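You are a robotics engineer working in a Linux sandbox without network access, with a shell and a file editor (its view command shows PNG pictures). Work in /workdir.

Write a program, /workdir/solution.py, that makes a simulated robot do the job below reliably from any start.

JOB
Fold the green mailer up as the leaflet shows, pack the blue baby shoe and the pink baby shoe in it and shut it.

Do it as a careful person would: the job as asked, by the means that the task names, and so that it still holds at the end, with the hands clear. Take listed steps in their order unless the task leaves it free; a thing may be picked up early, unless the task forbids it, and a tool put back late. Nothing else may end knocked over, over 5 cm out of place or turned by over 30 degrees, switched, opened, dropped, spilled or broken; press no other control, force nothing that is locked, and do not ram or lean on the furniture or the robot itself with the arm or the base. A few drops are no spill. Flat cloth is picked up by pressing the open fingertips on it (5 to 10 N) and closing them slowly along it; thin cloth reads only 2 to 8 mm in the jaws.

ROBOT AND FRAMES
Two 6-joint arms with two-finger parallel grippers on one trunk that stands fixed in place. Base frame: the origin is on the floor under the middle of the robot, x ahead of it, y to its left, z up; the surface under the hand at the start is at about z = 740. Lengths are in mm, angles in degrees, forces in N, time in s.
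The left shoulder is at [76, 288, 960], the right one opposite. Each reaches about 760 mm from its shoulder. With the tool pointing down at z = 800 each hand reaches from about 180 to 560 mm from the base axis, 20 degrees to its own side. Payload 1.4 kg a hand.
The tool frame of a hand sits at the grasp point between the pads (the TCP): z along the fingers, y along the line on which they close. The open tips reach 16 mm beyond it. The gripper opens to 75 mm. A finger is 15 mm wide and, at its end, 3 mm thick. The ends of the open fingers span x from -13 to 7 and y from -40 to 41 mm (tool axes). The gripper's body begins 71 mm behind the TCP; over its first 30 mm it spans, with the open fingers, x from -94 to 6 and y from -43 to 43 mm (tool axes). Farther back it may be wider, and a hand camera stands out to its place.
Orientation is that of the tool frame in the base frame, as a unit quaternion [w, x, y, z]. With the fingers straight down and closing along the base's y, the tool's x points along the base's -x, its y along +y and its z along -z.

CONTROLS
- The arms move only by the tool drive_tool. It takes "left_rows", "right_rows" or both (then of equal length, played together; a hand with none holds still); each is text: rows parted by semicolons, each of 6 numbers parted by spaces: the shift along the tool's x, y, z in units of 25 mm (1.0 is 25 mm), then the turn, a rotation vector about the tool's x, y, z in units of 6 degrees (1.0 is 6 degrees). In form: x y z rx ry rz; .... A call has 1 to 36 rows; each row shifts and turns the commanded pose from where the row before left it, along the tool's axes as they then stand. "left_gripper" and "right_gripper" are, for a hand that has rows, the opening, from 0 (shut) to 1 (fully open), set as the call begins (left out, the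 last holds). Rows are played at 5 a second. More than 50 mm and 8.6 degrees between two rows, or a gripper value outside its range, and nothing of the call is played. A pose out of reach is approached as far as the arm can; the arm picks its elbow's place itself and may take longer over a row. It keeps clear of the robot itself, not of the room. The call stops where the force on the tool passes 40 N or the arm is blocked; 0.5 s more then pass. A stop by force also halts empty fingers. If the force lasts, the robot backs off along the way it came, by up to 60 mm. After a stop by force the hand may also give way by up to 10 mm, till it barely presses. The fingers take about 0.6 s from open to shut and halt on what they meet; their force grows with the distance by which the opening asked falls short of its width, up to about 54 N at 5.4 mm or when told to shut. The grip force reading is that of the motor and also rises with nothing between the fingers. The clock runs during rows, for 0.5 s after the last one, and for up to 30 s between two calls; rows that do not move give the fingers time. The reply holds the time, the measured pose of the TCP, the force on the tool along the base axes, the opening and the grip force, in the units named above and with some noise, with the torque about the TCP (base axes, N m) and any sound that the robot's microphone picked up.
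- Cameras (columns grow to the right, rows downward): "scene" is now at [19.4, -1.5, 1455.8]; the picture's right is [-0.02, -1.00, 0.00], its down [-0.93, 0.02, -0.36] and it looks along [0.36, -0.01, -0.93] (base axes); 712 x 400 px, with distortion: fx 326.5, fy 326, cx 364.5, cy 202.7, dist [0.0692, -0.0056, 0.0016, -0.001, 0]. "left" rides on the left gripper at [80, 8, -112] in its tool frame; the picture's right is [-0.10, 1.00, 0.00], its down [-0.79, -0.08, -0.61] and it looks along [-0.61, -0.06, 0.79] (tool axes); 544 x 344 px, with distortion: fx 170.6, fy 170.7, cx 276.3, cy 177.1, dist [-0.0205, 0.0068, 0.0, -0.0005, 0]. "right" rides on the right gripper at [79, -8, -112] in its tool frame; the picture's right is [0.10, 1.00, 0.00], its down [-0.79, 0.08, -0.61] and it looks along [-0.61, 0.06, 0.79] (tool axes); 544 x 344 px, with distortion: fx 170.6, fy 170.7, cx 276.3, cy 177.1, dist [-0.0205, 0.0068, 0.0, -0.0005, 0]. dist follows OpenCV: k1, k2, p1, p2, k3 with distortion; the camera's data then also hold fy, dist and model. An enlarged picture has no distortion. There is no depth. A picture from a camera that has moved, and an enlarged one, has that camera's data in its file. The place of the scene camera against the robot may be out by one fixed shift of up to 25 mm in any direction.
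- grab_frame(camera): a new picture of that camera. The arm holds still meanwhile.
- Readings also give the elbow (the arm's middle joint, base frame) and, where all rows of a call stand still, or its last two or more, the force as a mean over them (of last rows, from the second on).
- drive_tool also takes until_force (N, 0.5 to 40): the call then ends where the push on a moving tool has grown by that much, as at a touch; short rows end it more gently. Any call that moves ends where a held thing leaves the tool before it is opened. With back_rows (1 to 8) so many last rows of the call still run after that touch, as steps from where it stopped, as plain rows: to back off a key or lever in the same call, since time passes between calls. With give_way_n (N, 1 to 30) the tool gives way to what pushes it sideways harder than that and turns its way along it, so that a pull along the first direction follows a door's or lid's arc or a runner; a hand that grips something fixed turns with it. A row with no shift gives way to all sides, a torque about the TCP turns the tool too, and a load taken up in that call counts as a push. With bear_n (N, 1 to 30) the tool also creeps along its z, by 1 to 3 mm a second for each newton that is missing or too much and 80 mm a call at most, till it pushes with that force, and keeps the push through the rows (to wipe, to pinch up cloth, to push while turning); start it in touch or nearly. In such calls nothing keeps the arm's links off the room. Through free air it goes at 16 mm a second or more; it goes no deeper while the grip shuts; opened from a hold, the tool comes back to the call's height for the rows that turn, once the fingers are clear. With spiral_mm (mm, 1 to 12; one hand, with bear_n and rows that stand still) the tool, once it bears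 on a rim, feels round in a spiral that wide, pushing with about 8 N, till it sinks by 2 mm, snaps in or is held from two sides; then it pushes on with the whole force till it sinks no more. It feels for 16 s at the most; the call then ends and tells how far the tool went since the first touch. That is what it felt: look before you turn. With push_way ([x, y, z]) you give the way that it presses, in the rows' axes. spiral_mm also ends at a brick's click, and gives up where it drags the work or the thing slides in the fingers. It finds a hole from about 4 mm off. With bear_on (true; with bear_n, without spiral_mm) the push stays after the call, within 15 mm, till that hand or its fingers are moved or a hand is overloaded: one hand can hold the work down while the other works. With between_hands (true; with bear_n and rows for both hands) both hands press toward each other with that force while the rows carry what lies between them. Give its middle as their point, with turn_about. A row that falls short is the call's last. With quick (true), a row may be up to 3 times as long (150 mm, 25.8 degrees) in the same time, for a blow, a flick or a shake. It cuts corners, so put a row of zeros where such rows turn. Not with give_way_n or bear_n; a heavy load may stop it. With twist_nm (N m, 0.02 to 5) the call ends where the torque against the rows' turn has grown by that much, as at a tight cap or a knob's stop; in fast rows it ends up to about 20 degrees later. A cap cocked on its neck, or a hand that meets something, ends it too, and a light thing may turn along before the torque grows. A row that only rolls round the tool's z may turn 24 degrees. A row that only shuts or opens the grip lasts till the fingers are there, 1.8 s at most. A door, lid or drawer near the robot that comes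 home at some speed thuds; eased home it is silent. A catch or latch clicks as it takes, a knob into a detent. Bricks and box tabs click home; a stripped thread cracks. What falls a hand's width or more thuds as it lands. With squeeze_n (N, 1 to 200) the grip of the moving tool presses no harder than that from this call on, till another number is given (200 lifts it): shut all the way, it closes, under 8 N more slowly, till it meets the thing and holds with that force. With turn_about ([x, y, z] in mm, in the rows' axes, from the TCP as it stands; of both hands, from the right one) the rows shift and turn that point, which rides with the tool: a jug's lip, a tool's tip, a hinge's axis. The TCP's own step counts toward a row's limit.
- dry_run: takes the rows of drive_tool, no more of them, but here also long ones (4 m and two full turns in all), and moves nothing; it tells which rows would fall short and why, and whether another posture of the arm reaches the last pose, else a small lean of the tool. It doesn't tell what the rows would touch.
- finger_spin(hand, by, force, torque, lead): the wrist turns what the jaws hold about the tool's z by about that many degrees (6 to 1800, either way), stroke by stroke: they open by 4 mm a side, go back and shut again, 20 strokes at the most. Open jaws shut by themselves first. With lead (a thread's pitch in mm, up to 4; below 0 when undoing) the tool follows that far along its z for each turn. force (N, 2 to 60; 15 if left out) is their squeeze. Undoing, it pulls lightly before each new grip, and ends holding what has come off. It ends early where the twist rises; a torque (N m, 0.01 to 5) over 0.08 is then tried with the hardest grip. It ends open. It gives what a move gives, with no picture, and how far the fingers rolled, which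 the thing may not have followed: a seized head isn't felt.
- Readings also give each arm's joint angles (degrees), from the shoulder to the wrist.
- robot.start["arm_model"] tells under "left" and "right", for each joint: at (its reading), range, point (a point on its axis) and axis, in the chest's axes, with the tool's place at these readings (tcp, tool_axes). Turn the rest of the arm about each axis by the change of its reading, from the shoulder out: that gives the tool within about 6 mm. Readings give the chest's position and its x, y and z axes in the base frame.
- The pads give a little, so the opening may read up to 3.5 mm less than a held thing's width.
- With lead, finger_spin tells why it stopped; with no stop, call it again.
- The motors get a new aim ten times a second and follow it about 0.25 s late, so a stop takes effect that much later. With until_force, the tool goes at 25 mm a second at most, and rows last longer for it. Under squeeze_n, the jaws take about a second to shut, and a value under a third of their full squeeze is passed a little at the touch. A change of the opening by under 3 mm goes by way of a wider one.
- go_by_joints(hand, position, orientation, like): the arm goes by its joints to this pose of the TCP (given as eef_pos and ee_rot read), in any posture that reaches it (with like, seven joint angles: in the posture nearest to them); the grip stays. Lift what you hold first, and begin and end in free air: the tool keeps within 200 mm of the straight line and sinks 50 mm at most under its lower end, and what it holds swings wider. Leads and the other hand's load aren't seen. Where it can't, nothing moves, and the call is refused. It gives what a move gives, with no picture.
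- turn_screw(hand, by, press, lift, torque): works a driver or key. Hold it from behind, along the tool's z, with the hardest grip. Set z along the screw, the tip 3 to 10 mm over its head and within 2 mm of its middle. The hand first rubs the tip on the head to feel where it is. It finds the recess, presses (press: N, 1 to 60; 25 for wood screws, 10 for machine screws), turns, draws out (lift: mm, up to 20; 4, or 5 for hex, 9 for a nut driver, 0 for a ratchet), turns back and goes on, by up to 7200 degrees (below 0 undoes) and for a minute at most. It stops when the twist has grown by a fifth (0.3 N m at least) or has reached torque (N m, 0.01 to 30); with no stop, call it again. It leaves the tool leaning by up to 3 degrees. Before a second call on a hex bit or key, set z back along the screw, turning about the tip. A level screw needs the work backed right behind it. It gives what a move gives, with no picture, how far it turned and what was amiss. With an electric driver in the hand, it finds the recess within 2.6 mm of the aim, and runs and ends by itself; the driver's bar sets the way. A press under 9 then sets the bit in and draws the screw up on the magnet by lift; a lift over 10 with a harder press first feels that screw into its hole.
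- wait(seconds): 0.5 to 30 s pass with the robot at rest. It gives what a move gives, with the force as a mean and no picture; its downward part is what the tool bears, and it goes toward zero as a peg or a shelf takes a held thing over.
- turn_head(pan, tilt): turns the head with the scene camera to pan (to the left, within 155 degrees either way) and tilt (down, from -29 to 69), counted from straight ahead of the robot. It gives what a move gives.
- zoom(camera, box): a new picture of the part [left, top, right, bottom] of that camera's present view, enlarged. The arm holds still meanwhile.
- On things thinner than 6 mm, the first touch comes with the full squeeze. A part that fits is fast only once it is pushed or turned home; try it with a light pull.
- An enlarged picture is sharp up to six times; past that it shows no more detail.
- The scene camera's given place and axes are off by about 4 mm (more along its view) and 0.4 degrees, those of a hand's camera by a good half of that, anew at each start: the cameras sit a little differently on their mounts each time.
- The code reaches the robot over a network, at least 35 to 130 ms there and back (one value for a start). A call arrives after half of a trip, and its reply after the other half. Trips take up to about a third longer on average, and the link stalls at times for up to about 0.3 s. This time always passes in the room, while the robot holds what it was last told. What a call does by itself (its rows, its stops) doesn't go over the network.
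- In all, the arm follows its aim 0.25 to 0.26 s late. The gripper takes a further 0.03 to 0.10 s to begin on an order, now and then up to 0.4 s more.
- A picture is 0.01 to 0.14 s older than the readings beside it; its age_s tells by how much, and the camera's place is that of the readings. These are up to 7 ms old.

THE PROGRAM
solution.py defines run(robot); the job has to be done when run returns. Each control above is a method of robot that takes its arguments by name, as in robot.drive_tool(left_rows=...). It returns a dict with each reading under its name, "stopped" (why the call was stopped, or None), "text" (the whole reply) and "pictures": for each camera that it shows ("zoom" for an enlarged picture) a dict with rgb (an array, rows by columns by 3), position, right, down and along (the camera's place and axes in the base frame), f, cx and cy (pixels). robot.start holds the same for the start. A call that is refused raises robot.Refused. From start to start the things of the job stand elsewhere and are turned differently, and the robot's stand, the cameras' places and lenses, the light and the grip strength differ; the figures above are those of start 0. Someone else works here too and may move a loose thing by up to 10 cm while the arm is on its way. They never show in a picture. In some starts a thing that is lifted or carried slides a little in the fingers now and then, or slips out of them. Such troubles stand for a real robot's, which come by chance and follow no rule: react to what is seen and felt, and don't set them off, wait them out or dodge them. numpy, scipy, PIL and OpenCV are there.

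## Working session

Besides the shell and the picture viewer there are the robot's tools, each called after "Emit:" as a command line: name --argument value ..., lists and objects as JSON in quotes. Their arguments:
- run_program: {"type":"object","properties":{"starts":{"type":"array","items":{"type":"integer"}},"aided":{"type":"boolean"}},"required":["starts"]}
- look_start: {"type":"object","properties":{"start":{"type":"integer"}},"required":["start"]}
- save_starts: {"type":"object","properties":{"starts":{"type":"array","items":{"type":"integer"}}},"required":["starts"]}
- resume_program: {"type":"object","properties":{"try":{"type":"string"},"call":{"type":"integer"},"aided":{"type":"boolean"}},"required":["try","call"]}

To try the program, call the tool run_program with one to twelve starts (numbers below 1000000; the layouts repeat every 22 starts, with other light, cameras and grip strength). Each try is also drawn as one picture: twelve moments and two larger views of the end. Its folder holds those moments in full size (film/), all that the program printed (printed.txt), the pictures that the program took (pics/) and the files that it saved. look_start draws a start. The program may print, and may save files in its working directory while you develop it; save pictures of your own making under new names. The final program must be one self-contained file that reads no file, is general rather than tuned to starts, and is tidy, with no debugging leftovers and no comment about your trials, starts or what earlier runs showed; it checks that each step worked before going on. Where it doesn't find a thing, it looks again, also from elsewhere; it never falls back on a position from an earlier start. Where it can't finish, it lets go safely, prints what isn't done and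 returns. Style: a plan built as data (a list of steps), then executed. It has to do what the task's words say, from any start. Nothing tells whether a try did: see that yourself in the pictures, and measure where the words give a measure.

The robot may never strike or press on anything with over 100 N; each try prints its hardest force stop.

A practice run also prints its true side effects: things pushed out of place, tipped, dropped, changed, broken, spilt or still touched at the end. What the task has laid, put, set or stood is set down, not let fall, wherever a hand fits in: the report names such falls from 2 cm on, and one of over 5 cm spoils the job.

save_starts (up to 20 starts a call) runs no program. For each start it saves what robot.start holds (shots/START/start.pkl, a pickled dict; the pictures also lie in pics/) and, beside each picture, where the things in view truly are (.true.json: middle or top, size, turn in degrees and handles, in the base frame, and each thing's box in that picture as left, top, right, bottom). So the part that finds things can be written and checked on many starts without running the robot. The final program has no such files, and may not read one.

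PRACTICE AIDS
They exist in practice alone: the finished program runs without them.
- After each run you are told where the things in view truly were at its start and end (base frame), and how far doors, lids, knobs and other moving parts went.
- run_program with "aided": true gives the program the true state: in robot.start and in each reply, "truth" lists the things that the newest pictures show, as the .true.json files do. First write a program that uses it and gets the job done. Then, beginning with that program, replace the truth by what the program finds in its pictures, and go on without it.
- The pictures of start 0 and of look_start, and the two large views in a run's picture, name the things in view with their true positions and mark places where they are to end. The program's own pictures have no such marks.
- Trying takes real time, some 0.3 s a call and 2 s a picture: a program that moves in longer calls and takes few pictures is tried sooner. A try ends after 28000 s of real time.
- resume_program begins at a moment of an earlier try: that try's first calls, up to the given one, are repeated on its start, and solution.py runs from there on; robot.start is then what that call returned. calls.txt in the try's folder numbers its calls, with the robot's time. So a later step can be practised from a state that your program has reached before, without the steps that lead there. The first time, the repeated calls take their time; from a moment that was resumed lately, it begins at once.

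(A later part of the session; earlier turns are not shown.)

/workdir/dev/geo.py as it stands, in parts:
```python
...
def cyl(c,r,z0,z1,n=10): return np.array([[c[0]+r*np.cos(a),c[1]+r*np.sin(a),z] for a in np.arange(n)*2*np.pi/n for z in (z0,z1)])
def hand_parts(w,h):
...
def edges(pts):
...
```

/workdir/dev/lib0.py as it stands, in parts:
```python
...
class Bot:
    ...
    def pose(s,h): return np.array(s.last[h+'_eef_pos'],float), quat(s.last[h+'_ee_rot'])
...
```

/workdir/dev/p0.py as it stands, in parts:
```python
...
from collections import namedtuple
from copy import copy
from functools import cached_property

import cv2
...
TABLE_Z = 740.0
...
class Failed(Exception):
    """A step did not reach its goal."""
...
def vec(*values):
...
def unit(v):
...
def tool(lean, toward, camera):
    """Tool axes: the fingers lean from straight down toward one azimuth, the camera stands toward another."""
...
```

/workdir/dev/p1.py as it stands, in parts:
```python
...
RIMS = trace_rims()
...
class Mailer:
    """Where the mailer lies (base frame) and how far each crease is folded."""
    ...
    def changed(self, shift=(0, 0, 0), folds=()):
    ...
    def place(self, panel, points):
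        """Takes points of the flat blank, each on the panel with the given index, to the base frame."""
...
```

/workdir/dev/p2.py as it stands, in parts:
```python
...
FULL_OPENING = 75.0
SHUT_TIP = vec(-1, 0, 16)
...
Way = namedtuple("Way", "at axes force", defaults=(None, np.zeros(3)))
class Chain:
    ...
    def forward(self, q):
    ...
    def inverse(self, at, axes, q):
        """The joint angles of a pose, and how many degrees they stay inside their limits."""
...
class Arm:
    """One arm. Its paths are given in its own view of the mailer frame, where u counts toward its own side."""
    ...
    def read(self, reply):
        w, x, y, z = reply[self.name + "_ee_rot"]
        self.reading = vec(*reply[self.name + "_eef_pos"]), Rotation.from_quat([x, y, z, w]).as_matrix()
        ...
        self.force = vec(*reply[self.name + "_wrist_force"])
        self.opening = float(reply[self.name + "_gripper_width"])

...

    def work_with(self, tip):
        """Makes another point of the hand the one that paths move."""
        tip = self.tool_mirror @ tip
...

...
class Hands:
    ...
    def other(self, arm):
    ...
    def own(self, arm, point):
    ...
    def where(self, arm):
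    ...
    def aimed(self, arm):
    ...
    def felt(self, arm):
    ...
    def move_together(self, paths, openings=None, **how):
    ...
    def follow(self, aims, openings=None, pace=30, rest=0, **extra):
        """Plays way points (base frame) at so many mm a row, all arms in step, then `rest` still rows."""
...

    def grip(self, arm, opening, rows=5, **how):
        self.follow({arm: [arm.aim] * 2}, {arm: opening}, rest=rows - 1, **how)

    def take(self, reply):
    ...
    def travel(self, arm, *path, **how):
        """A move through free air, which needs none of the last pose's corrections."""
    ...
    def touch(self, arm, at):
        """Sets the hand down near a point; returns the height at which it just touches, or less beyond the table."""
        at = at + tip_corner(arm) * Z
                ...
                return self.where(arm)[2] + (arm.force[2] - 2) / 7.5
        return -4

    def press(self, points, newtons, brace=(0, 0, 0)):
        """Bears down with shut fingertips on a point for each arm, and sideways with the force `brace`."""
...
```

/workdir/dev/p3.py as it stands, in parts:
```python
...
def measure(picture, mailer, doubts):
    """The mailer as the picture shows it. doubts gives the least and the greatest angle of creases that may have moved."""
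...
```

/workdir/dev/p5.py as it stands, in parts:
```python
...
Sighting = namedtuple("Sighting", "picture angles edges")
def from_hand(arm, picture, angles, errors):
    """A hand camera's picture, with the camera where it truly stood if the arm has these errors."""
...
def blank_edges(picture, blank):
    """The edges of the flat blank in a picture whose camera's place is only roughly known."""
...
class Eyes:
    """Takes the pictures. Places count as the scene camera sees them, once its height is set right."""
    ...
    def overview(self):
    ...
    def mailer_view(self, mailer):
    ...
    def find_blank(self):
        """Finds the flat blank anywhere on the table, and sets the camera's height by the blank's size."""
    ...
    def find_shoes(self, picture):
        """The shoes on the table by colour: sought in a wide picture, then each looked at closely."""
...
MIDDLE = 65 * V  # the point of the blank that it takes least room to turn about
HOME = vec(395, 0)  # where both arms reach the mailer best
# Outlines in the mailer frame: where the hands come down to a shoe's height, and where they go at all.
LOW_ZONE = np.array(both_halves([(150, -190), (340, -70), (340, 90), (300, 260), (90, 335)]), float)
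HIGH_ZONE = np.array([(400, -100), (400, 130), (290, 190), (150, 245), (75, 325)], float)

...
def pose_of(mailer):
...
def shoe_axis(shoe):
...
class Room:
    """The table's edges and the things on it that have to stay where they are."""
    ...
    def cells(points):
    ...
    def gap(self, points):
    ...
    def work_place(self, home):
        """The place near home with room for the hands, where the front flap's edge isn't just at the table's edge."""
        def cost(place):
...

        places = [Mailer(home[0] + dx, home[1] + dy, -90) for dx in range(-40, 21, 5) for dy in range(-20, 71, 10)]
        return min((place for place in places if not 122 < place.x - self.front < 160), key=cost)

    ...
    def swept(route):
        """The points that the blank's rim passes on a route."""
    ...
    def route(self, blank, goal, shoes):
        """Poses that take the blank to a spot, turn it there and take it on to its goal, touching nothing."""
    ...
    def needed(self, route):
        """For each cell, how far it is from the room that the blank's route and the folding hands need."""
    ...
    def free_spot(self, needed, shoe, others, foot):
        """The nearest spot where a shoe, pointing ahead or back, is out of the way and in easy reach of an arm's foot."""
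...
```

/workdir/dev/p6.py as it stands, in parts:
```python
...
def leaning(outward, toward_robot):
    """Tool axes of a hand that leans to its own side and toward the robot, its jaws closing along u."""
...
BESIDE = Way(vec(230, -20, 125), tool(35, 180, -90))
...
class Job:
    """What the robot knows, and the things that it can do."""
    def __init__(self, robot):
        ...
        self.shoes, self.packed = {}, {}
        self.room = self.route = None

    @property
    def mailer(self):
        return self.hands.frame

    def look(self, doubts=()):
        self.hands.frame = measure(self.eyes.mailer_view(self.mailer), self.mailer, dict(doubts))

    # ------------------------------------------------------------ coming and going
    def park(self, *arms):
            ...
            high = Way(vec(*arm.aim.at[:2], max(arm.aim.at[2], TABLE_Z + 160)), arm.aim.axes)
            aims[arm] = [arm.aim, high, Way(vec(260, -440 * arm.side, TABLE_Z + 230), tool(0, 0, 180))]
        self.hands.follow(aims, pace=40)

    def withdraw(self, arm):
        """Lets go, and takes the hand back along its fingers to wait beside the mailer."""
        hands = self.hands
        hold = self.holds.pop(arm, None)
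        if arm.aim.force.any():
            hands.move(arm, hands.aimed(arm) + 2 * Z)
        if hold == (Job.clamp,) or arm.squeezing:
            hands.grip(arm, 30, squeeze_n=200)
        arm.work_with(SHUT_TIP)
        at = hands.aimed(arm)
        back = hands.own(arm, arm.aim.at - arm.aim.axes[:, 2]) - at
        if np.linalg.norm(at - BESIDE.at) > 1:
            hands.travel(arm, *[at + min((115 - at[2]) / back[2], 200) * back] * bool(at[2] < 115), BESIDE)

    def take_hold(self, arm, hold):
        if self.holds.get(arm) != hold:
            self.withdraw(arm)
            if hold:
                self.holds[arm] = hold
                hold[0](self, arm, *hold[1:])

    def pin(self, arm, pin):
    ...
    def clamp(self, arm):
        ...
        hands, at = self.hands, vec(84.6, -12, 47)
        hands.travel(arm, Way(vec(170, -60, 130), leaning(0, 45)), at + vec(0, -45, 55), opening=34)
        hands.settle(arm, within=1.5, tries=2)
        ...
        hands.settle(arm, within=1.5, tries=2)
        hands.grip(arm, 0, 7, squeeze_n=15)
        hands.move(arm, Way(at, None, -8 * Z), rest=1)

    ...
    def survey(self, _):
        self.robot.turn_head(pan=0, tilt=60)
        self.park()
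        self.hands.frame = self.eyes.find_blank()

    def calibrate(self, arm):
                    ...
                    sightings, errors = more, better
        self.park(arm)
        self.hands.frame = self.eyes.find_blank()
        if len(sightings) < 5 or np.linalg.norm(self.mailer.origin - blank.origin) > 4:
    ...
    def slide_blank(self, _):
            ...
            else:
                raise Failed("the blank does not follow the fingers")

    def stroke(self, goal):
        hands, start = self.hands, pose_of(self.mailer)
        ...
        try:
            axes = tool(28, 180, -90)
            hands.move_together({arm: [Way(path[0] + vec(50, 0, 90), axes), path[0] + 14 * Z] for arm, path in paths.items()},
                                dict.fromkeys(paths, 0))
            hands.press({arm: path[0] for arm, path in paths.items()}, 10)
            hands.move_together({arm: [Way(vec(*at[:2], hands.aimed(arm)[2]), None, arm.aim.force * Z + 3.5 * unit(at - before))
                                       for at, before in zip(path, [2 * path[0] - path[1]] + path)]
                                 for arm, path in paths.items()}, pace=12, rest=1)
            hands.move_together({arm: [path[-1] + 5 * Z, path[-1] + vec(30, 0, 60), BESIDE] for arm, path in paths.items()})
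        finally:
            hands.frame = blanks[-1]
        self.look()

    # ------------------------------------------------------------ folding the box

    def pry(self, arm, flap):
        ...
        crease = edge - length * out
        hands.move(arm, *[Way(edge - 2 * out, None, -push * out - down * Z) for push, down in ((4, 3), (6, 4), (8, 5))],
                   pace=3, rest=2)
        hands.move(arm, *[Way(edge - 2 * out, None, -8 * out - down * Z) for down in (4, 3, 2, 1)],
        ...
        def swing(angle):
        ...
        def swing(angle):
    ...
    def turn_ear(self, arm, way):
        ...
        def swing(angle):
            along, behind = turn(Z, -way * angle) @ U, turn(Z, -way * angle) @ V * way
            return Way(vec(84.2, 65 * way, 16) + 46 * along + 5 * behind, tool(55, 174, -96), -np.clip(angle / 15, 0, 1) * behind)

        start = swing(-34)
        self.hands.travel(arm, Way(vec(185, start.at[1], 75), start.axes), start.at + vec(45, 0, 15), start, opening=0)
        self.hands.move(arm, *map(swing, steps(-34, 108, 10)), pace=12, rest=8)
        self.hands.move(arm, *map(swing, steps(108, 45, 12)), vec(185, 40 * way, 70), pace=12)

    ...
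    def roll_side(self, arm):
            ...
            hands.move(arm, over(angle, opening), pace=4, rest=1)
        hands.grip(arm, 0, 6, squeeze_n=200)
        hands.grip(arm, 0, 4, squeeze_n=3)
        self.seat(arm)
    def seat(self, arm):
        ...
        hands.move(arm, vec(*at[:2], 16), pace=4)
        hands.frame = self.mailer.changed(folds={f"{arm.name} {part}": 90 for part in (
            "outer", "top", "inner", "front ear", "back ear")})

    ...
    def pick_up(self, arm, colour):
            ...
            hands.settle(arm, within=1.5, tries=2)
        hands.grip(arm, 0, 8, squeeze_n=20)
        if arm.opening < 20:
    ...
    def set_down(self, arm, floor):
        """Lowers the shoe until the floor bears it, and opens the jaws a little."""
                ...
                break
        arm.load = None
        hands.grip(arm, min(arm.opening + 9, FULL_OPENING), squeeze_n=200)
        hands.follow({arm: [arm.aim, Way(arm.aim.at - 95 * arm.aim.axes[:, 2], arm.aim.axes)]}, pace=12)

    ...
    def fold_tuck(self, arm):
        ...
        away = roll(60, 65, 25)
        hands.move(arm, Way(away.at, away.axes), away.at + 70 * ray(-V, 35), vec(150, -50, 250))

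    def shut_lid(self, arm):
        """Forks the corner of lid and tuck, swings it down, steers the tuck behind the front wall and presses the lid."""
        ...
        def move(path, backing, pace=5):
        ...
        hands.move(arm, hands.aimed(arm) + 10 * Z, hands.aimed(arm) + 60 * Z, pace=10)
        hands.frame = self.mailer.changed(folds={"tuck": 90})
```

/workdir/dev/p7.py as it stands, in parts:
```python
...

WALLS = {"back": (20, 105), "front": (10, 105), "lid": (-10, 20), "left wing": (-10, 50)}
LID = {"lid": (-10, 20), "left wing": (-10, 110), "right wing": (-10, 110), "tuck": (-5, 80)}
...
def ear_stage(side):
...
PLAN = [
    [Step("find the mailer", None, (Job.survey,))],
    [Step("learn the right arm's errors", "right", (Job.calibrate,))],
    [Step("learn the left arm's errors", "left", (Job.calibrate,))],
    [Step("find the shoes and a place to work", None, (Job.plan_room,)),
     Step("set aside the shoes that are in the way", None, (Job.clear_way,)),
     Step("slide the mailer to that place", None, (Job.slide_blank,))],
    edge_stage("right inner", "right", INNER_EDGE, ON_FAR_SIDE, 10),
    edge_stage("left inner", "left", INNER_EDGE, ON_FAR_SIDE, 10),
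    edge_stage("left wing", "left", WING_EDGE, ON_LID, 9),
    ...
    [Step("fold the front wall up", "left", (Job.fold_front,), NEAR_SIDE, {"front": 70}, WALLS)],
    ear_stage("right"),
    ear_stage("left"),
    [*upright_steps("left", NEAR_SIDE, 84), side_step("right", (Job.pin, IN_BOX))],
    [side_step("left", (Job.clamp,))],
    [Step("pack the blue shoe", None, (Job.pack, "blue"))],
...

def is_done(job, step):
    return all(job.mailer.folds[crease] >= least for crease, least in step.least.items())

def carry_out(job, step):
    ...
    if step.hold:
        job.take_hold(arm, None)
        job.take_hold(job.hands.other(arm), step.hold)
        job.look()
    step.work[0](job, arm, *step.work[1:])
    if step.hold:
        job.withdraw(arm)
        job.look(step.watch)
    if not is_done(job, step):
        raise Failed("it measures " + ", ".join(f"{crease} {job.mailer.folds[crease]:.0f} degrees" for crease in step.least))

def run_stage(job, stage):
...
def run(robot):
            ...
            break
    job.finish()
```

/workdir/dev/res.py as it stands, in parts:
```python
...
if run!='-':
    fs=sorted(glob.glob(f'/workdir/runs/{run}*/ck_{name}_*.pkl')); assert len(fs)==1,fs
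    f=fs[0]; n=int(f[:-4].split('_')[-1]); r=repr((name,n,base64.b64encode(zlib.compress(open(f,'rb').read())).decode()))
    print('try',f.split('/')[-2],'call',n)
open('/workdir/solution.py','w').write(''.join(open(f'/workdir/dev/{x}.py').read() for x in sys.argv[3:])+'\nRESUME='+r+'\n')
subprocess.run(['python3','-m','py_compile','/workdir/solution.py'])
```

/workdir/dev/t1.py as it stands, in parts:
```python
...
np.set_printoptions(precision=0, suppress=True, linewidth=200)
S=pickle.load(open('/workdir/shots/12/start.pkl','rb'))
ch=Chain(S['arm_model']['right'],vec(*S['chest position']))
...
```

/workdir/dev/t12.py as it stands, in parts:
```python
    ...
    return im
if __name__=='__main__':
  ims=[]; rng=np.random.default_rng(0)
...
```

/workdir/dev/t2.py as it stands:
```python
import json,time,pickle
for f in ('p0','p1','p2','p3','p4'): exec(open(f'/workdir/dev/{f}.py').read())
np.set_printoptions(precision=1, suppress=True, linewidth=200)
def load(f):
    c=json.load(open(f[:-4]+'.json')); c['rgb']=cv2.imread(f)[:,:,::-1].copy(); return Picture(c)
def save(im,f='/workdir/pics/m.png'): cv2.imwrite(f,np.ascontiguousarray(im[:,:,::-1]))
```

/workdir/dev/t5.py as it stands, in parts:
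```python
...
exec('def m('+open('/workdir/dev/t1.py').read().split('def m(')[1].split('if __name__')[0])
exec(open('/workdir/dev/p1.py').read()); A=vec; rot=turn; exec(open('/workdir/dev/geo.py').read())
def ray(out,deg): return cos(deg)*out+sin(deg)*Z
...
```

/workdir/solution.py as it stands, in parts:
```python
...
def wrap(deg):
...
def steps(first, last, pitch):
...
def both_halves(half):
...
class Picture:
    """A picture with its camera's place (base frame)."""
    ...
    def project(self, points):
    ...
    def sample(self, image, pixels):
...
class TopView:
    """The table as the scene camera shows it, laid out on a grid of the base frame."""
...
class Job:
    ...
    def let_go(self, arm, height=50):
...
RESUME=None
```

```bash
cd /workdir/dev; python3 - <<'E'
def sub(f,*pairs):
    s=open(f).read()
    for a,b in pairs:
        assert s.count(a)==1,(f,a,s.count(a)); s=s.replace(a,b)
    open(f,'w').write(s)
sub('p0.py',("from copy import copy\nfrom functools import cached_property\n","from contextlib import suppress\nfrom copy import copy\nfrom functools import cached_property\nfrom itertools import product\n"))
sub('p2.py',("    load = None\n","    load = None\n    squeezing = False\n"),
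("    def work_with(self, tip):",'''    def margin(self, at, axes):
        """How many degrees the joints stay inside their limits with the shut fingertips at a pose."""
        return self.true_chain.inverse(at - axes @ SHUT_TIP, axes, self.chain.zero)[1]

    def work_with(self, tip):'''),
('''    def grip(self, arm, opening, rows=5, **how):
        self.follow({arm: [arm.aim] * 2}, {arm: opening}, rest=rows - 1, **how)
''','''    def grip(self, arm, opening, rows=5, newtons=200):
        arm.squeezing = newtons < 200
        self.follow({arm: [arm.aim] * 2}, {arm: opening}, rest=rows - 1, squeeze_n=newtons)

    def wait(self, seconds):
        self.take(self.robot.wait(seconds=seconds))
'''))
sub('p6.py',
('''        self.room = self.route = None

    @property
    def mailer(self):
        return self.hands.frame

    def look(self, doubts=()):
        self.hands.frame = measure(self.eyes.mailer_view(self.mailer), self.mailer, dict(doubts))
''','''        self.mailer = self.room = self.route = None

    def look(self, doubts=None):
        self.mailer = self.hands.frame = measure(self.eyes.mailer_view(self.mailer), self.mailer, doubts or {})
'''),
('''    def withdraw(self, arm):
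        """Lets go, and takes the hand back along its fingers to wait beside the mailer."""
        hands = self.hands
        hold = self.holds.pop(arm, None)
        if arm.aim.force.any():
            hands.move(arm, hands.aimed(arm) + 2 * Z)
        if hold == (Job.clamp,) or arm.squeezing:
            hands.grip(arm, 30, squeeze_n=200)
        arm.work_with(SHUT_TIP)
        at = hands.aimed(arm)
        back = hands.own(arm, arm.aim.at - arm.aim.axes[:, 2]) - at
        if np.linalg.norm(at - BESIDE.at) > 1:
            hands.travel(arm, *[at + min((115 - at[2]) / back[2], 200) * back] * bool(at[2] < 115), BESIDE)

    def take_hold(self, arm, hold):
        if self.holds.get(arm) != hold:
            self.withdraw(arm)
            if hold:
                self.holds[arm] = hold
                hold[0](self, arm, *hold[1:])
''','''    def let_go(self, arm):
        """Lets go, and returns the way out along the fingers to above the walls."""
        hands = self.hands
        self.holds.pop(arm, None)
        if arm.aim.force.any():
            hands.move(arm, hands.aimed(arm) + 2 * Z)
        if arm.squeezing:
            hands.grip(arm, min(arm.opening + 22, FULL_OPENING))
        arm.work_with(SHUT_TIP)
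        at = hands.aimed(arm)
        back = hands.own(arm, arm.aim.at - arm.aim.axes[:, 2]) - at
        return at + np.clip((115 - at[2]) / max(back[2], 0.1), 0, 180) * back

    def withdraw(self, arm):
        """Takes a hand to wait beside the mailer."""
        out = self.let_go(arm)
        if np.linalg.norm(out - BESIDE.at) > 15:
            self.hands.travel(arm, out, BESIDE)

    def take_hold(self, arm, hold):
        if self.holds.get(arm) is not hold:
            self.withdraw(arm)
            self.holds[arm] = hold
            hold[0](self, arm, *hold[1:])
            self.look()

    def clear_hands(self):
        """Sets down what a hand carries, lets go of the mailer and parks both arms."""
        for arm in self.hands.both:
            with suppress(Failed):
                if arm.load and arm.opening > 20:
                    at = self.hands.aimed(arm)
                    self.hands.move(arm, vec(*at[:2], 115), vec(max(at[0], 200), at[1], 115))
                    self.set_down(arm, TABLE_Z)
            arm.load = None
            with suppress(Failed):
                self.hands.travel(arm, self.let_go(arm))
            with suppress(Failed):
                self.park(arm)

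    def recover(self, doubts):
        self.clear_hands()
        with suppress(Failed):
            if doubts or self.mailer and any(self.mailer.folds.values()):
                self.look(doubts)
            else:
                self.mailer = self.eyes.find_blank()
'''),
("hands.grip(arm, 0, 7, squeeze_n=15)","hands.grip(arm, 0, 7, newtons=15)"),
("        self.park()\n        self.hands.frame = self.eyes.find_blank()","        self.park()\n        self.mailer = self.eyes.find_blank()"),
("        self.park(arm)\n        self.hands.frame = self.eyes.find_blank()","        self.park(arm)\n        self.mailer = self.eyes.find_blank()"),
('''        try:
            axes = tool(28, 180, -90)
            hands.move_together({arm: [Way(path[0] + vec(50, 0, 90), axes), path[0] + 14 * Z] for arm, path in paths.items()},
                                dict.fromkeys(paths, 0))
            hands.press({arm: path[0] for arm, path in paths.items()}, 10)
            hands.move_together({arm: [Way(vec(*at[:2], hands.aimed(arm)[2]), None, arm.aim.force * Z + 3.5 * unit(at - before))
                                       for at, before in zip(path, [2 * path[0] - path[1]] + path)]
                                 for arm, path in paths.items()}, pace=12, rest=1)
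            hands.move_together({arm: [path[-1] + 5 * Z, path[-1] + vec(30, 0, 60), BESIDE] for arm, path in paths.items()})
        finally:
            hands.frame = blanks[-1]
        self.look()
''','''        hands.move_together({arm: [Way(path[0] + vec(50, 0, 100), tool(28, 180, -90)), path[0] + 14 * Z]
                             for arm, path in paths.items()}, dict.fromkeys(paths, 0))
        hands.press({arm: path[0] for arm, path in paths.items()}, 10)
        hands.move_together({arm: [Way(vec(*at[:2], hands.aimed(arm)[2]), None, arm.aim.force * Z + 3.5 * unit(at - before))
                                   for at, before in zip(path, [2 * path[0] - path[1]] + path)]
                             for arm, path in paths.items()}, pace=12, rest=1)
        hands.move_together({arm: [path[-1] + 5 * Z, path[-1] + vec(50, 0, 100), BESIDE] for arm, path in paths.items()})
        self.mailer = blanks[-1]
        self.look()
'''),
("                raise Failed(\"the blank does not follow the fingers\")\n","                raise Failed(\"the blank does not follow the fingers\")\n        self.hands.frame = self.mailer\n"),
("hands.grip(arm, 0, 6, squeeze_n=200)\n        hands.grip(arm, 0, 4, squeeze_n=3)","hands.grip(arm, 0, 6)\n        hands.grip(arm, 0, 4, newtons=3)"),
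("        hands.frame = self.mailer.changed(folds={f\"{arm.name} {part}\": 90 for part in (\n            \"outer\", \"top\", \"inner\", \"front ear\", \"back ear\")})","        parts = \"outer\", \"top\", \"inner\", \"front ear\", \"back ear\"\n        self.mailer = self.mailer.changed(folds={f\"{arm.name} {part}\": 90 for part in parts})"),
("hands.grip(arm, 0, 8, squeeze_n=20)","hands.grip(arm, 0, 8, newtons=20)"),
("hands.grip(arm, min(arm.opening + 9, FULL_OPENING), squeeze_n=200)","hands.grip(arm, min(arm.opening + 9, FULL_OPENING))"),
("        hands.frame = self.mailer.changed(folds={\"tuck\": 90})","        self.mailer = self.mailer.changed(folds={\"tuck\": 90})"),
("vec(150, -50, 250))\n","vec(150, -50, 250))\n        self.withdraw(hands.other(arm))\n"),
)
sub('p7.py',
('''        job.take_hold(arm, None)
        job.take_hold(job.hands.other(arm), step.hold)
        job.look()
''','''        job.withdraw(arm)
        job.take_hold(job.hands.other(arm), step.hold)
'''),
("def is_done(job, step):\n    return all(job.mailer.folds[crease] >= least for","def is_done(job, step, share=1.0):\n    return all(job.mailer.folds[crease] >= share * least for"),
("    if not is_done(job, step):\n        raise","    if not is_done(job, step, 0.9):\n        raise"),
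("    job.finish()","    job.clear_hands()"),
('    ear_stage("right"),\n    ear_stage("left"),\n','    ear_stage("left"),\n    ear_stage("right"),\n'),
)
E
cat > fake.py <<'E'
# offline kinematic stand-in for the robot: runs the fold steps, records IK margins and hand poses
import pickle,sys,time
for f in ('p0','p1','p2','p3','p4','p5','p6','p7'): exec(open(f'/workdir/dev/{f}.py').read())
np.set_printoptions(precision=1, suppress=True, linewidth=200)
S=pickle.load(open('/workdir/shots/12/start.pkl','rb'))
AFTER={'right inner':15,'left inner':15,'left wing':15,'front':30}
class FakeHands(Hands):
    def drive(s,rows,extra):
        for a in s.both:
            if a.name+'_gripper' in extra: a.opening=max(extra[a.name+'_gripper']*75,40 if extra.get('squeeze_n')==20 else 0)
        for a in rows:
            a.angles=a.told_angles; a.reading=a.told; a.force=-a.aim.force+(5*Z if s.aimed(a)[2]<4 and not a.aim.force.any() else 0)
        if extra.get('pace')==4 or True: s.heard+='click'
    def wait(s,t): pass
LOG=[]; cur=[None]
def row_to(self,way):
    q,m=self.true_chain.inverse(way.at-way.axes@self.tip,way.axes,self.told_angles)
    if m>-90: self.told_angles=q
    self.told=self.chain.forward(self.told_angles)[:2]
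    j=np.argmin(np.minimum(q-self.chain.limits[:,0],self.chain.limits[:,1]-q))
    LOG.append((cur[0],self.name,m,j,way.at-way.axes@self.tip,way.axes,self.opening,dict(cur[1].mailer.folds))); return np.zeros(6)
Arm.row_to=row_to
class R: start=S
def play(x,y,yaw=-90):
    LOG.clear(); job=Job(R); job.hands=FakeHands(R); job.mailer=job.hands.frame=Mailer(x,y,yaw); cur[:]=['park',job]; job.park()
    job.look=lambda d=None: setattr(job.hands,'frame',job.mailer)
    for stage in PLAN[4:]:
        for step in stage:
            if not step.hold: continue
            cur[0]=step.name; arm=getattr(job.hands,step.hand)
            job.withdraw(arm); job.take_hold(job.hands.other(arm),step.hold); step.work[0](job,arm,*step.work[1:]); job.withdraw(arm)
            new={k:{10:15,9:15,20:30,25:35,70:87,40:58,72:87,76:80,84:88,78:90,75:91,30:50}[v] for k,v in step.least.items()}
            job.mailer=job.mailer.changed(folds=new)
    return job
def worst():
    W={}
    for n,a,m,j,at,*_ in LOG:
        if m<W.get(n,(999,))[0]: W[n]=(round(m),a[0],j+1,at)
    return W
if __name__=='__main__':
    t=time.time(); play(395,0); print(len(LOG),time.time()-t)
    for k,v in worst().items(): print('%-55s'%k,*v)
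E
python3 fake.py
```

```text
2258 5.052410840988159
park                                                    6 l 4 [ 312.5  119.3 1001.6]
lift the edge of the right inner flap                   11 r 4 [ 259. -440.  986.]
lift the edge of the left inner flap                    29 l 4 [394.  184.  887.3]
lift the edge of the left wing flap                     12 l 3 [594.1 103.8 869.5]
lift the edge of the front flap                         32 l 4 [326.8  61.  893.9]
lift the back wall                                      29 l 5 [575.1 158.4 854. ]
fold the back wall up                                   20 l 5 [487.9 167.9 888.6]
fold the front wall up                                  31 l 4 [384.2 185.3 910.8]
turn the left front ear inward                          33 l 5 [297.8 197.9 824.2]
turn the left back ear inward                           28 l 4 [425.9 261.8 864.2]
stand the back wall upright                             21 l 5 [406.1 209.9 894.8]
stand the front wall upright                            30 l 4 [368.8 177.7 908.1]
fold the left ears in                                   33 l 4 [374.  239.2 878.1]
turn the right front ear inward                         33 r 5 [ 297.8 -187.7  802.2]
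turn the right back ear inward                          28 r 4 [ 425.9 -261.8  864.2]
fold the right ears in                                  33 r 4 [ 374.  -239.2  878.1]
fold the right wall over the ears until it clicks       29 r 3 [ 406.4 -237.1  755.9]
fold the left wall over the ears until it clicks        26 r 3 [ 323.  -170.   880.6]
fold the left wing                                      24 l 5 [391.1 204.4 875.9]
fold the right wing                                     24 r 5 [ 391.1 -204.4  875.9]
fold the tuck                                           12 r 4 [439.  -21.7 937.7]
shut the lid                                            22 l 4 [395.  204.1 877.5]
```

```bash
cd /workdir/dev; cat > t16.py <<'E'
exec(open('/workdir/dev/fake.py').read().split("if __name__")[0])
A=vec; rot=turn; exec(open('/workdir/dev/geo.py').read())
if sys.argv[1]=='ik':
  for x in (345,370,395,420):
    for y in (-30,0,40,80):
        play(x,y); print(x,y,[(k[:22],*v[:3]) for k,v in worst().items() if v[0]<8 and k!='park'])
else:
    play(395,0); M=Mailer(395,0,-90); pts=[]; H={}
    for n,a,m,j,tcp,axes,w,folds in LOG:
        if n=='park': continue
        k=(round(w),a)
        if k not in H: H[k]=np.vstack([np.vstack([p[list(e)].mean(0) for e in edges(p)]+[p]) for p in hand_parts(w,a).values()]+[cyl((-44,0),45,-260,-185)])
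        pts.append((H[k]@axes.T+tcp-M.origin)@M.axes)
    pts=np.vstack(pts); im=np.full((700,1100,3),255,np.uint8)
    for zmax,c in ((270,(210,210,210)),(150,(150,200,255)),(66,(255,60,60))):
        for u,v,z in pts[pts[:,2]<zmax]: cv2.circle(im,(int(u+550),int(400-v)),2,c,-1)
    for u,v,z in RIMS.at: cv2.circle(im,(int(u+550),int(400-v)),1,(0,120,0),-1)
    for k in range(-500,501,100): im[::4,k+550]=0
    for k in range(-200,301,100): im[400-k,::4]=0
    for Zn in (LOW_ZONE,HIGH_ZONE): cv2.polylines(im,[np.int32(Zn*[1,-1]+[550,400])],False,(0,0,0),1)
    cv2.imwrite('/workdir/pics/m.png',im[:,:,::-1])
E
python3 t16.py ik & python3 t16.py zone; wait
```

```text
345 -30 [('fold the tuck', 5, 'r', np.int64(4))]
345 0 []
345 40 []
345 80 [('fold the left wing', 3, 'l', np.int64(6))]
370 -30 [('fold the tuck', 7, 'r', np.int64(4))]
370 0 []
370 40 []
370 80 [('fold the left wing', 7, 'l', np.int64(6)), ('fold the tuck', 5, 'l', np.int64(4)), ('shut the lid', 5, 'l', np.int64(4))]
395 -30 [('lift the edge of the l', -99, 'l', np.int64(3))]
395 0 []
395 40 []
395 80 [('lift the back wall', -99, 'l', np.int64(3)), ('fold the back wall up', -99, 'l', np.int64(4)), ('fold the front wall up', -99, 'l', np.int64(4)), ('turn the left front ea', -99, 'l', np.int64(4)), ('turn the left back ear', -99, 'l', np.int64(4)), ('stand the back wall up', -99, 'l', np.int64(4)), ('stand the front wall u', -99, 'l', np.int64(4)), ('fold the left ears in', -99, 'l', np.int64(4)), ('turn the right front e', -99, 'l', np.int64(4)), ('fold the right wall ov', -99, 'l', np.int64(4)), ('fold the left wall ove', -99, 'l', np.int64(4)), ('fold the left wing', -99, 'l', np.int64(4)), ('fold the right wing', -99, 'l', np.int64(4)), ('fold the tuck', -99, 'l', np.int64(4)), ('shut the lid', -99, 'l',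 np.int64(4))]
420 -30 [('lift the edge of the l', -99, 'l', np.int64(3)), ('lift the back wall', -99, 'l', np.int64(3))]
420 0 [('lift the edge of the l', -99, 'l', np.int64(3)), ('lift the back wall', -99, 'l', np.int64(3))]
420 40 [('lift the edge of the l', -99, 'l', np.int64(3)), ('lift the back wall', -99, 'l', np.int64(3)), ('fold the tuck', 3, 'l', np.int64(4))]
420 80 [('lift the edge of the l', -99, 'r', np.int64(3)), ('lift the edge of the f', -99, 'r', np.int64(3)), ('lift the back wall', -99, 'l', np.int64(3)), ('fold the back wall up', -99, 'l', np.int64(3)), ('fold the front wall up', -99, 'l', np.int64(4)), ('turn the left back ear', 5, 'l', np.int64(4)), ('fold the tuck', -99, 'l', np.int64(3)), ('shut the lid', -99, 'l', np.int64(3))]
```

View /workdir/pics/m.png

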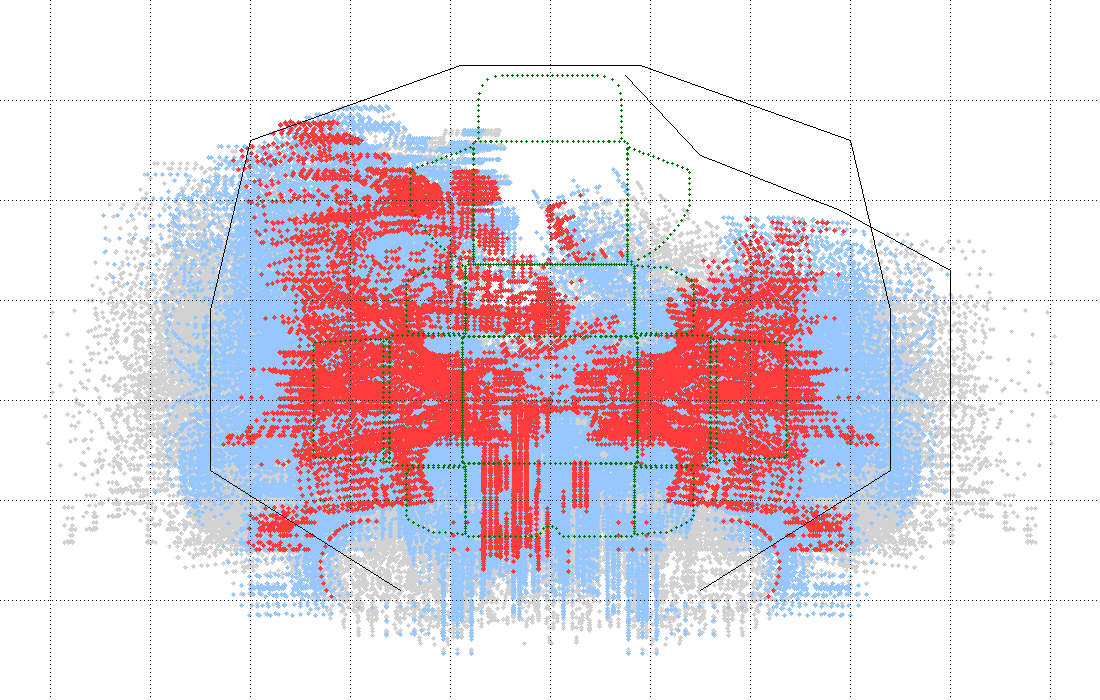

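```bash
cd /workdir/dev; cat > t17.py <<'E'
exec(open('/workdir/dev/fake.py').read().split("if __name__")[0])
A=vec; rot=turn; exec(open('/workdir/dev/geo.py').read())
play(395,0); M=Mailer(395,0,-90); W={}
for n,a,m,j,tcp,axes,w,folds in LOG:
    parts=hand_parts(w,a); parts['wrist']=cyl((-44,0),40,-240,-185)
    for k,p in parts.items():
        P=p@axes.T+tcp; P=P[(P[:,2]<915)]
        if len(P) and P[:,0].min()<W.get((n,a),(215,))[0]: W[n,a]=(P[:,0].min(),k,P[P[:,0].argmin()],tcp)
for k,v in W.items(): print(k,*v[1:])
E
python3 t17.py; grep -l "robot itself\|own body\|too near" ../runs/*/printed.txt | head; grep -h "robot itself\|own body\|too near" ../runs/*/printed.txt | cut -c1-260 | head -8
```

```text
('lift the edge of the front flap', 'left') f-2 [193.   67.  910.2] [257.8  61.  849.7]
('fold the front wall up', 'left') body2 [175.3 -57.  915. ] [244.5  31.  829.7]
('turn the left front ear inward', 'left') cam [179.4 300.3 877.3] [297.8 197.9 824.2]
('turn the right front ear inward', 'right') cam [ 179.4 -290.1  855.3] [ 297.8 -187.7  802.2]
('fold the right wall over the ears until it clicks', 'left') cam [194.1  81.6 913.9] [339.8  41.  847.3]
('fold the right wall over the ears until it clicks', 'right') cam [168.3 -96.8 898.9] [329.  -74.8 867. ]
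('fold the left wall over the ears until it clicks', 'right') cam [ 159.6 -192.   892.7] [ 323.  -170.   880.6]
('fold the left wall over the ears until it clicks', 'left') cam [168.3  68.8 898.9] [329.   74.8 867. ]
('fold the left wing', 'right') cam [ 141.6 -106.6  877.7] [305.  -84.6 865.6]
('fold the right wing', 'right') cam [ 141.6 -106.6  877.7] [305.  -84.6 865.6]
('fold the right wing', 'left') cam [159.6 164.  892.7] [323.  170.  880.6]
('fold the tuck', 'left') cam [141.6  78.6 877.7] [305.   84.6 865.6]
```

```bash
cd /workdir/dev; cat > sub.py <<'E'
def sub(f,*pairs):
    s=open('/workdir/dev/'+f).read()
    for a,b in pairs:
        assert s.count(a)==1,(f,a,s.count(a)); s=s.replace(a,b)
    open('/workdir/dev/'+f,'w').write(s)
E
python3 - <<'E'
from sub import sub
sub('p2.py',("        return -4\n","        return 0\n"),("returns the height at which it just touches, or less beyond the table.","returns the height at which it just touches, or 0 beyond the table."))
sub('p5.py',("HOME = vec(395, 0)","HOME = vec(390, 10)"),
("LOW_ZONE = np.array(both_halves([(150, -190), (340, -70), (340, 90), (300, 260), (90, 335)]), float)","""LOW_ZONE = vec((235, -205), (305, -150), (335, -45), (305, 40), (285, 150), (90, 335), (-90, 335), (-280, 285),
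               (-280, 100), (-335, -45), (-305, -150), (-235, -205))"""),
("HIGH_ZONE = np.array([(400, -100), (400, 130), (290, 190), (150, 245), (75, 325)], float)","HIGH_ZONE = vec((400, -100), (380, 100), (260, 135), (140, 230), (72, 320))"),
("The place near home with room for the hands, where the front flap's edge isn't just at the table's edge.","The place nearest to home that has room for the hands."),
("for dx in range(-40, 21, 5) for dy in range(-20, 71, 10)]\n        return min((place for place in places if not 122 < place.x - self.front < 160), key=cost)","for dx in range(-20, 1, 5) for dy in range(0, 71, 10)]\n        return min(places, key=cost)"))
sub('p6.py',
("vec(260, -440 * arm.side, TABLE_Z + 230)","vec(270, -440 * arm.side, TABLE_Z + 210)"),
('''        if arm.squeezing:
            hands.grip(arm, min(arm.opening + 22, FULL_OPENING))
        arm.work_with(SHUT_TIP)
        at = hands.aimed(arm)
        back = hands.own(arm, arm.aim.at - arm.aim.axes[:, 2]) - at
''','''        arm.work_with(SHUT_TIP)
        at = hands.aimed(arm)
        back = Z if arm.squeezing else hands.own(arm, arm.aim.at - arm.aim.axes[:, 2]) - at
        if arm.squeezing:
            hands.grip(arm, min(arm.opening + 22, FULL_OPENING))
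'''),
("Lets go, and returns the way out along the fingers to above the walls.","Lets go, and returns the point above the walls that the hand can draw out to."),
("Way(vec(170, -60, 130), leaning(0, 45)), at + vec(0, -45, 55), opening=34","Way(vec(170, -10, 115), leaning(0, 45)), at + 50 * Z, opening=34"),
("        hands.move(arm, *[Way(edge - 2 * out, None, -push * out - down * Z) for push, down in ((4, 3), (6, 4), (8, 5))],\n                   pace=3, rest=2)",
 "        hands.move(arm, edge + 10 * out + 3 * Z, edge + 4 * out + 2 * Z,\n                   *[Way(edge - 2 * out, None, -push * out - down * Z) for push, down in ((4, 3), (6, 4), (8, 5))],\n                   pace=3, rest=2)"),
('''            return Way(vec(84.2, 65 * way, 16) + 46 * along + 5 * behind, tool(55, 174, -96), -np.clip(angle / 15, 0, 1) * behind)

        start = swing(-34)
        self.hands.travel(arm, Way(vec(185, start.at[1], 75), start.axes), start.at + vec(45, 0, 15), start, opening=0)
        self.hands.move(arm, *map(swing, steps(-34, 108, 10)), pace=12, rest=8)
''','''            toward = np.interp(angle, (0, 60), (155, 174)) if way > 0 else 178
            return Way(vec(84.2, 65 * way, 16) + 46 * along + 5 * behind, tool(55, toward, toward + 90),
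                       -np.clip(angle / 15, 0, 1) * behind)

        first = min(self.mailer.folds[f"{arm.name} {'back' if way > 0 else 'front'} ear"], 10) - 28
        start = swing(first)
        self.hands.travel(arm, *[Way(start.at - back * start.axes[:, 2], start.axes) for back in (80, 40, 0)], opening=0)
        self.hands.move(arm, *map(swing, steps(first, 108, 10)), pace=12, rest=8)
'''))
E
cat > d1.py <<'E'


# ---- dev hooks
import pickle, io, base64, zlib, traceback, time
np.set_printoptions(precision=1, suppress=True, linewidth=200)
class Tap:
    def __init__(s, robot, n=0): s.r=robot; s.n=n; s.start=robot.start; s.Refused=robot.Refused; s.t=0; s.truth={t['name']:t for t in robot.start.get('truth',[])}; s.fresh=set()
    def __getattr__(s,name):
        f=getattr(s.r,name)
        def call(**k):
            r=f(**k); s.n+=1; s.t=r.get('time',s.t)
            if r.get('truth') and r.get('pictures'): s.truth.update({t['name']:t for t in r['truth']}); s.fresh={t['name'] for t in r['truth']}
            return r
        return call
class Pk(pickle.Pickler):
    def persistent_id(s,o):
        if isinstance(o,Tap): return 'robot'
        if isinstance(o,np.ndarray) and o.size>50000 and o.dtype==np.float32: return 'None'
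        if isinstance(o,type) and globals().get(o.__name__) is o and not o.__module__.startswith(('numpy','scipy')): return o.__name__
        if callable(o) and getattr(o,'__qualname__','').startswith('Job.'): return o.__qualname__
def ck(job,name):
    with open(f'ck_{name}_{job.robot.n}.pkl','wb') as f: Pk(f).dump(job)
def unck(robot):
    tap=Tap(robot,RESUME[1])
    class Up(pickle.Unpickler):
        def persistent_load(s,k): return tap if k=='robot' else eval(k)
    job=Up(io.BytesIO(zlib.decompress(base64.b64decode(RESUME[2])))).load()
    for a,h in job.holds.items(): job.holds[a]=next(s.hold for st in PLAN for s in st if s.hold and repr(s.hold)==repr(h))
    return job
def short(n):
    n=n.replace('green mailer ','').replace(' wall','').replace('lid wing','wing')
    return 'tuck' if 'tuck' in n else n
def abbr(n):
    w=n.split(); return ''.join(x[0].upper() for x in w[:-1])+w[-1][:3]
def log(*a):
    with open('log.txt','a') as f: print(*a,file=f)
def state(job,watch=()):
    m=job.mailer; T=job.robot.truth; t=T.get('green mailer'); s='[%d %.0fs]'%(job.robot.n,job.robot.t)
    if m: s+=' %.0f,%.0f,%.0f'%(m.x,m.y,m.yaw)
    if m and t: s+=' d(%.0f,%.0f,%.0f)'%(m.x-t['centre'][0],m.y-t['centre'][1],wrap(m.yaw-t['yaw']))+(' tilt%s'%t['tilt'] if t.get('tilt') else '')
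    true={short(k):v['now'] for k,v in T.items() if 'now' in v}; last=job.__dict__.setdefault('dev_last',{})
    for n in (m.folds if m else ()):
        pair=(m.folds[n],true.get(n,m.folds[n]))
        if np.abs(np.subtract(pair,last.get(n,(0,0)))).max()>2.5: last[n]=pair; s+=' %s=%.0f/%.0f'%(abbr(n),*pair)
    return s
def st(job,arm,say=''):
    h=job.hands; log('    [%d]'%job.robot.n,say,arm.name[0],'aim',h.aimed(arm),'err',h.where(arm)-h.aimed(arm),'F',h.felt(arm),'w%.0f'%arm.opening)
def peek(job,say=''):
    job.eyes.mailer_view(job.mailer); log('    peek',say,state(job))
def hook(cls,name,after=None,before=None):
    f=getattr(cls,name)
    def g(*a,**k):
        if before: before(*a,**k)
        r=f(*a,**k)
        if after: after(r,*a,**k)
        return r
    g.__qualname__=f.__qualname__+'_'; setattr(cls,name,g)
_carry_out=carry_out
def carry_out(job,step):
    try: _carry_out(job,step)
    except Failed as e:
        log('  FAILED',step.name,'::',str(e)[:150],[f.name+':%d'%f.lineno for f in traceback.extract_tb(e.__traceback__)][2:-1],state(job))
        for a in job.hands.both: st(job,a)
        if job.mailer: peek(job)
        raise
    log(step.name[:34],state(job))
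_arm_errors=arm_errors
def arm_errors(arm,s,b):
    r=_arm_errors(arm,s,b); arm.dev_fit=np.array(r[1]); return r
hook(Arm,'allow_for',lambda r,a,e: log('  errors',e,'misfit',a.dev_fit))
hook(Room,'route',lambda r,s,b,g,sh: log('  front',s.front,'left',s.left,'route',r.round().tolist(),'gap',round(s.gap(s.swept(r))),[(x.colour,x.at[:2].round().tolist(),round(x.heading)) for x in sh]))
hook(Job,'stroke',lambda r,j,g: log('  stroke',g,pose_of(j.mailer)))
hook(Job,'pick_up',lambda r,j,a,c: (log('  picked',r.at,round(r.heading),j.robot.truth.get(c+' baby shoe',{}).get('centre')),st(j,a)))
hook(Job,'set_down',lambda r,j,a,f: log('  set down',a.aim.at))
def run(robot):
    job=unck(robot) if RESUME else Job(Tap(robot))
    first=int(RESUME[0]) if RESUME else 0
    globals().get('prepare',lambda j:0)(job)
    for number,stage in list(enumerate(PLAN))[first:LAST]:
        if not run_stage(job,stage): print('gave up at',number); break
        ck(job,number+1)
    else:
        if LAST is not None: return
    job.clear_hands()
E
cat > build.py <<'E'
#!/usr/bin/env python3
# build.py final | build.py LAST [run stage] : dev build (extra hooks in x.py)
import sys,glob,zlib,base64,subprocess,os
src=''.join(open(f'/workdir/dev/p{k}.py').read() for k in range(8))
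if sys.argv[1]!='final':
    r='None'
    if len(sys.argv)>2:
        run,name=sys.argv[2:4]; fs=sorted(glob.glob(f'/workdir/runs/{run}*/ck_{name}_*.pkl')); assert len(fs)==1,fs
        f=fs[0]; n=int(f[:-4].split('_')[-1]); r=repr((name,n,base64.b64encode(zlib.compress(open(f,'rb').read())).decode()))
        print('try',f.split('/')[-2],'call',n)
    src+=open('/workdir/dev/d1.py').read()+open('/workdir/dev/x.py').read()+f'\nLAST={sys.argv[1]}\nRESUME={r}\n'
open('/workdir/solution.py','w').write(src)
subprocess.run('python3 -m py_compile /workdir/solution.py; python3 -m pyflakes /workdir/solution.py 2>/dev/null',shell=True)
E
chmod +x build.py; echo > x.py; python3 fake.py | awk '{ if ($(NF-6)+0 < 15) print }' | cut -c1-110; ./build.py 8
cat > t18.py <<'E'
# offline: blank, shoes, room, route on the recorded parked pictures
import pickle,sys,time
for f in range(8): exec(open(f'/workdir/dev/p{f}.py').read())
np.set_printoptions(precision=1, suppress=True, linewidth=200); ims=[]
for n in (1,4,14,17):
    D=pickle.load(open(f'/workdir/runs/061_start{n}/cal.pkl','rb')); t=time.time()
    class R:
        grab_frame=lambda camera: {'pictures':{'scene':D['scene']}}
        zoom=lambda camera,box: {'pictures':{'zoom':D['zoom'] if box[2]-box[0]>150 else D['scene']}}
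    e=Eyes(R); b=e.find_blank(); shoes=e.find_shoes(e.overview()); room=Room(e.wide,b,shoes.values()); g=room.work_place(HOME); route=room.route(b,g,shoes.values()); need=room.needed(route)
    print(n,vec(b.x,b.y,b.yaw,e.lift),room.front,room.left,route.round().tolist(),time.time()-t)
    im=e.wide.sample(e.wide.rgb,e.wide.project(TopView.POINTS)); im[room.gaps<0]*=[1.5,.5,.5]; im[np.abs(need)<5]=(0,0,255)
    for s in shoes.values():
        arm=Arm(D['start'],'left' if s.at[1]>0 else 'right'); m=need[room.cells(shoe_axis(s))].min(); print('  ',s,m)
        if m<28: sp=room.free_spot(need,s,[o for o in shoes.values() if o is not s],arm.chain.points[0]); print('    ->',sp); im[room.cells(shoe_axis(s._replace(at=sp,heading=0)))]=255
    ims.append(np.clip(im,0,255).astype(np.uint8)[::-1,::-1])
    if n==14:
      for hand in ('left','right'):
        arm=Arm(D['start'],hand); S=[]; errors=arm.errors; t=time.time()
        for name,reading,angles,shot,_ in D['views']:
            if name!=hand: continue
            q=arm.chain.inverse(*reading,angles)[0]; p=Picture(shot); ed=blank_edges(from_hand(arm,p,q,errors),b); S.append(Sighting(p,q,ed)); errors,mis=arm_errors(arm,S,b)
        print(hand,[len(s.edges.at) for s in S],errors,np.array(mis),time.time()-t)
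cv2.imwrite('/workdir/pics/m.png',cv2.resize(np.vstack([np.hstack(ims[:2]),np.hstack(ims[2:])]),None,fx=1.6,fy=1.6)[:,:,::-1])
E
python3 t18.py
```

```text
1 [ 435.1  163.4 -117.    10.2] 246.0 564.0 [[493.0, 134.0, -117.0], [455.0, 10.0, -117.0], [455.0, 10.0, -90.0], [455.0, 10.0, -90.0]] 2.0302135944366455
   Shoe(colour='blue', at=array([356.1, 401.7, 740. ]), heading=np.float64(334.50877284610317)) 44.721359549995796
   Shoe(colour='pink', at=array([ 438.4, -317.4,  740. ]), heading=np.float64(212.6092632030207)) 8.94427190999916
    -> [ 480. -336.  740.]
4 [339.5 -66.2 -53.9   5.4] 190.0 508.0 [[392.0, -28.0, -54.0], [435.0, 30.0, -54.0], [435.0, 30.0, -90.0], [435.0, 30.0, -90.0]] 1.8842260837554932
   Shoe(colour='blue', at=array([539.6, 326.9, 740. ]), heading=np.float64(76.48648299031413)) -20.0
    -> [480. 368. 740.]
   Shoe(colour='pink', at=array([ 308.3, -337.9,  740. ]), heading=np.float64(296.0129514373954)) 12.0
    -> [ 312. -352.  740.]
14 [ 496.  -153.    19.1   -5.2] 190.0 368.0 [[475.0, -92.0, 19.0], [475.0, -92.0, 19.0], [475.0, -92.0, -90.0], [455.0, 10.0, -90.0]] 2.02278733253479
   Shoe(colour='blue', at=array([337.5, 278.5, 740. ]), heading=np.float64(315.70015614496924)) -78.587530817554
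    -> [472. 336. 740.]
   Shoe(colour='pink', at=array([ 300.9, -523.5,  740. ]), heading=np.float64(337.141776183625)) 198.9170681465017
left [200, 256, 207, 170, 198, 210, 175, 199, 259, 202, 200] [  0.1  -0.6   1.4  -5.7   0.7   2.9 -13.5  -0.4   1.2   0.6  -0.1  -6.   -6.   -2.2  -0.1  -4.6  -0.1   0.   -0. ] [0.5 1.  0.7 1.3 0.8 0.8 1.2 1.  0.6 0.8 0.6] 12.102924823760986
right [253, 236, 205, 179, 242, 228, 204, 193, 187, 217, 255] [ 0.5  0.   1.7  1.5  1.2  0.5 17.5 13.1 -0.3 -0.5 -0.5 -4.8 -5.4  0.2  0.7 -6.7 -0.  -0.1 -0. ] [0.9 1.2 0.9 0.9 0.6 0.7 1.3 1.1 0.7 0.6 1. ] 15.365417957305908
17 [490.2  52.9 128.8  -3.3] 294.0 568.0 [[440.0, 12.0, -231.0], [440.0, 40.0, -231.0], [440.0, 40.0, -90.0], [455.0, 10.0, -90.0]] 3.1197855472564697
   Shoe(colour='pink', at=array([ 591.8, -225.8,  740. ]), heading=np.float64(30.984175359114516)) -8.94427190999916
    -> [ 488. -328.  740.]
   Shoe(colour='blue', at=array([533.1, 389.7, 740. ]), heading=np.float64(213.78033039804242)) 76.10519036176179awk: cmd. line:1: (FILENAME=- FNR=1) fatal: attempt to access field -4
```

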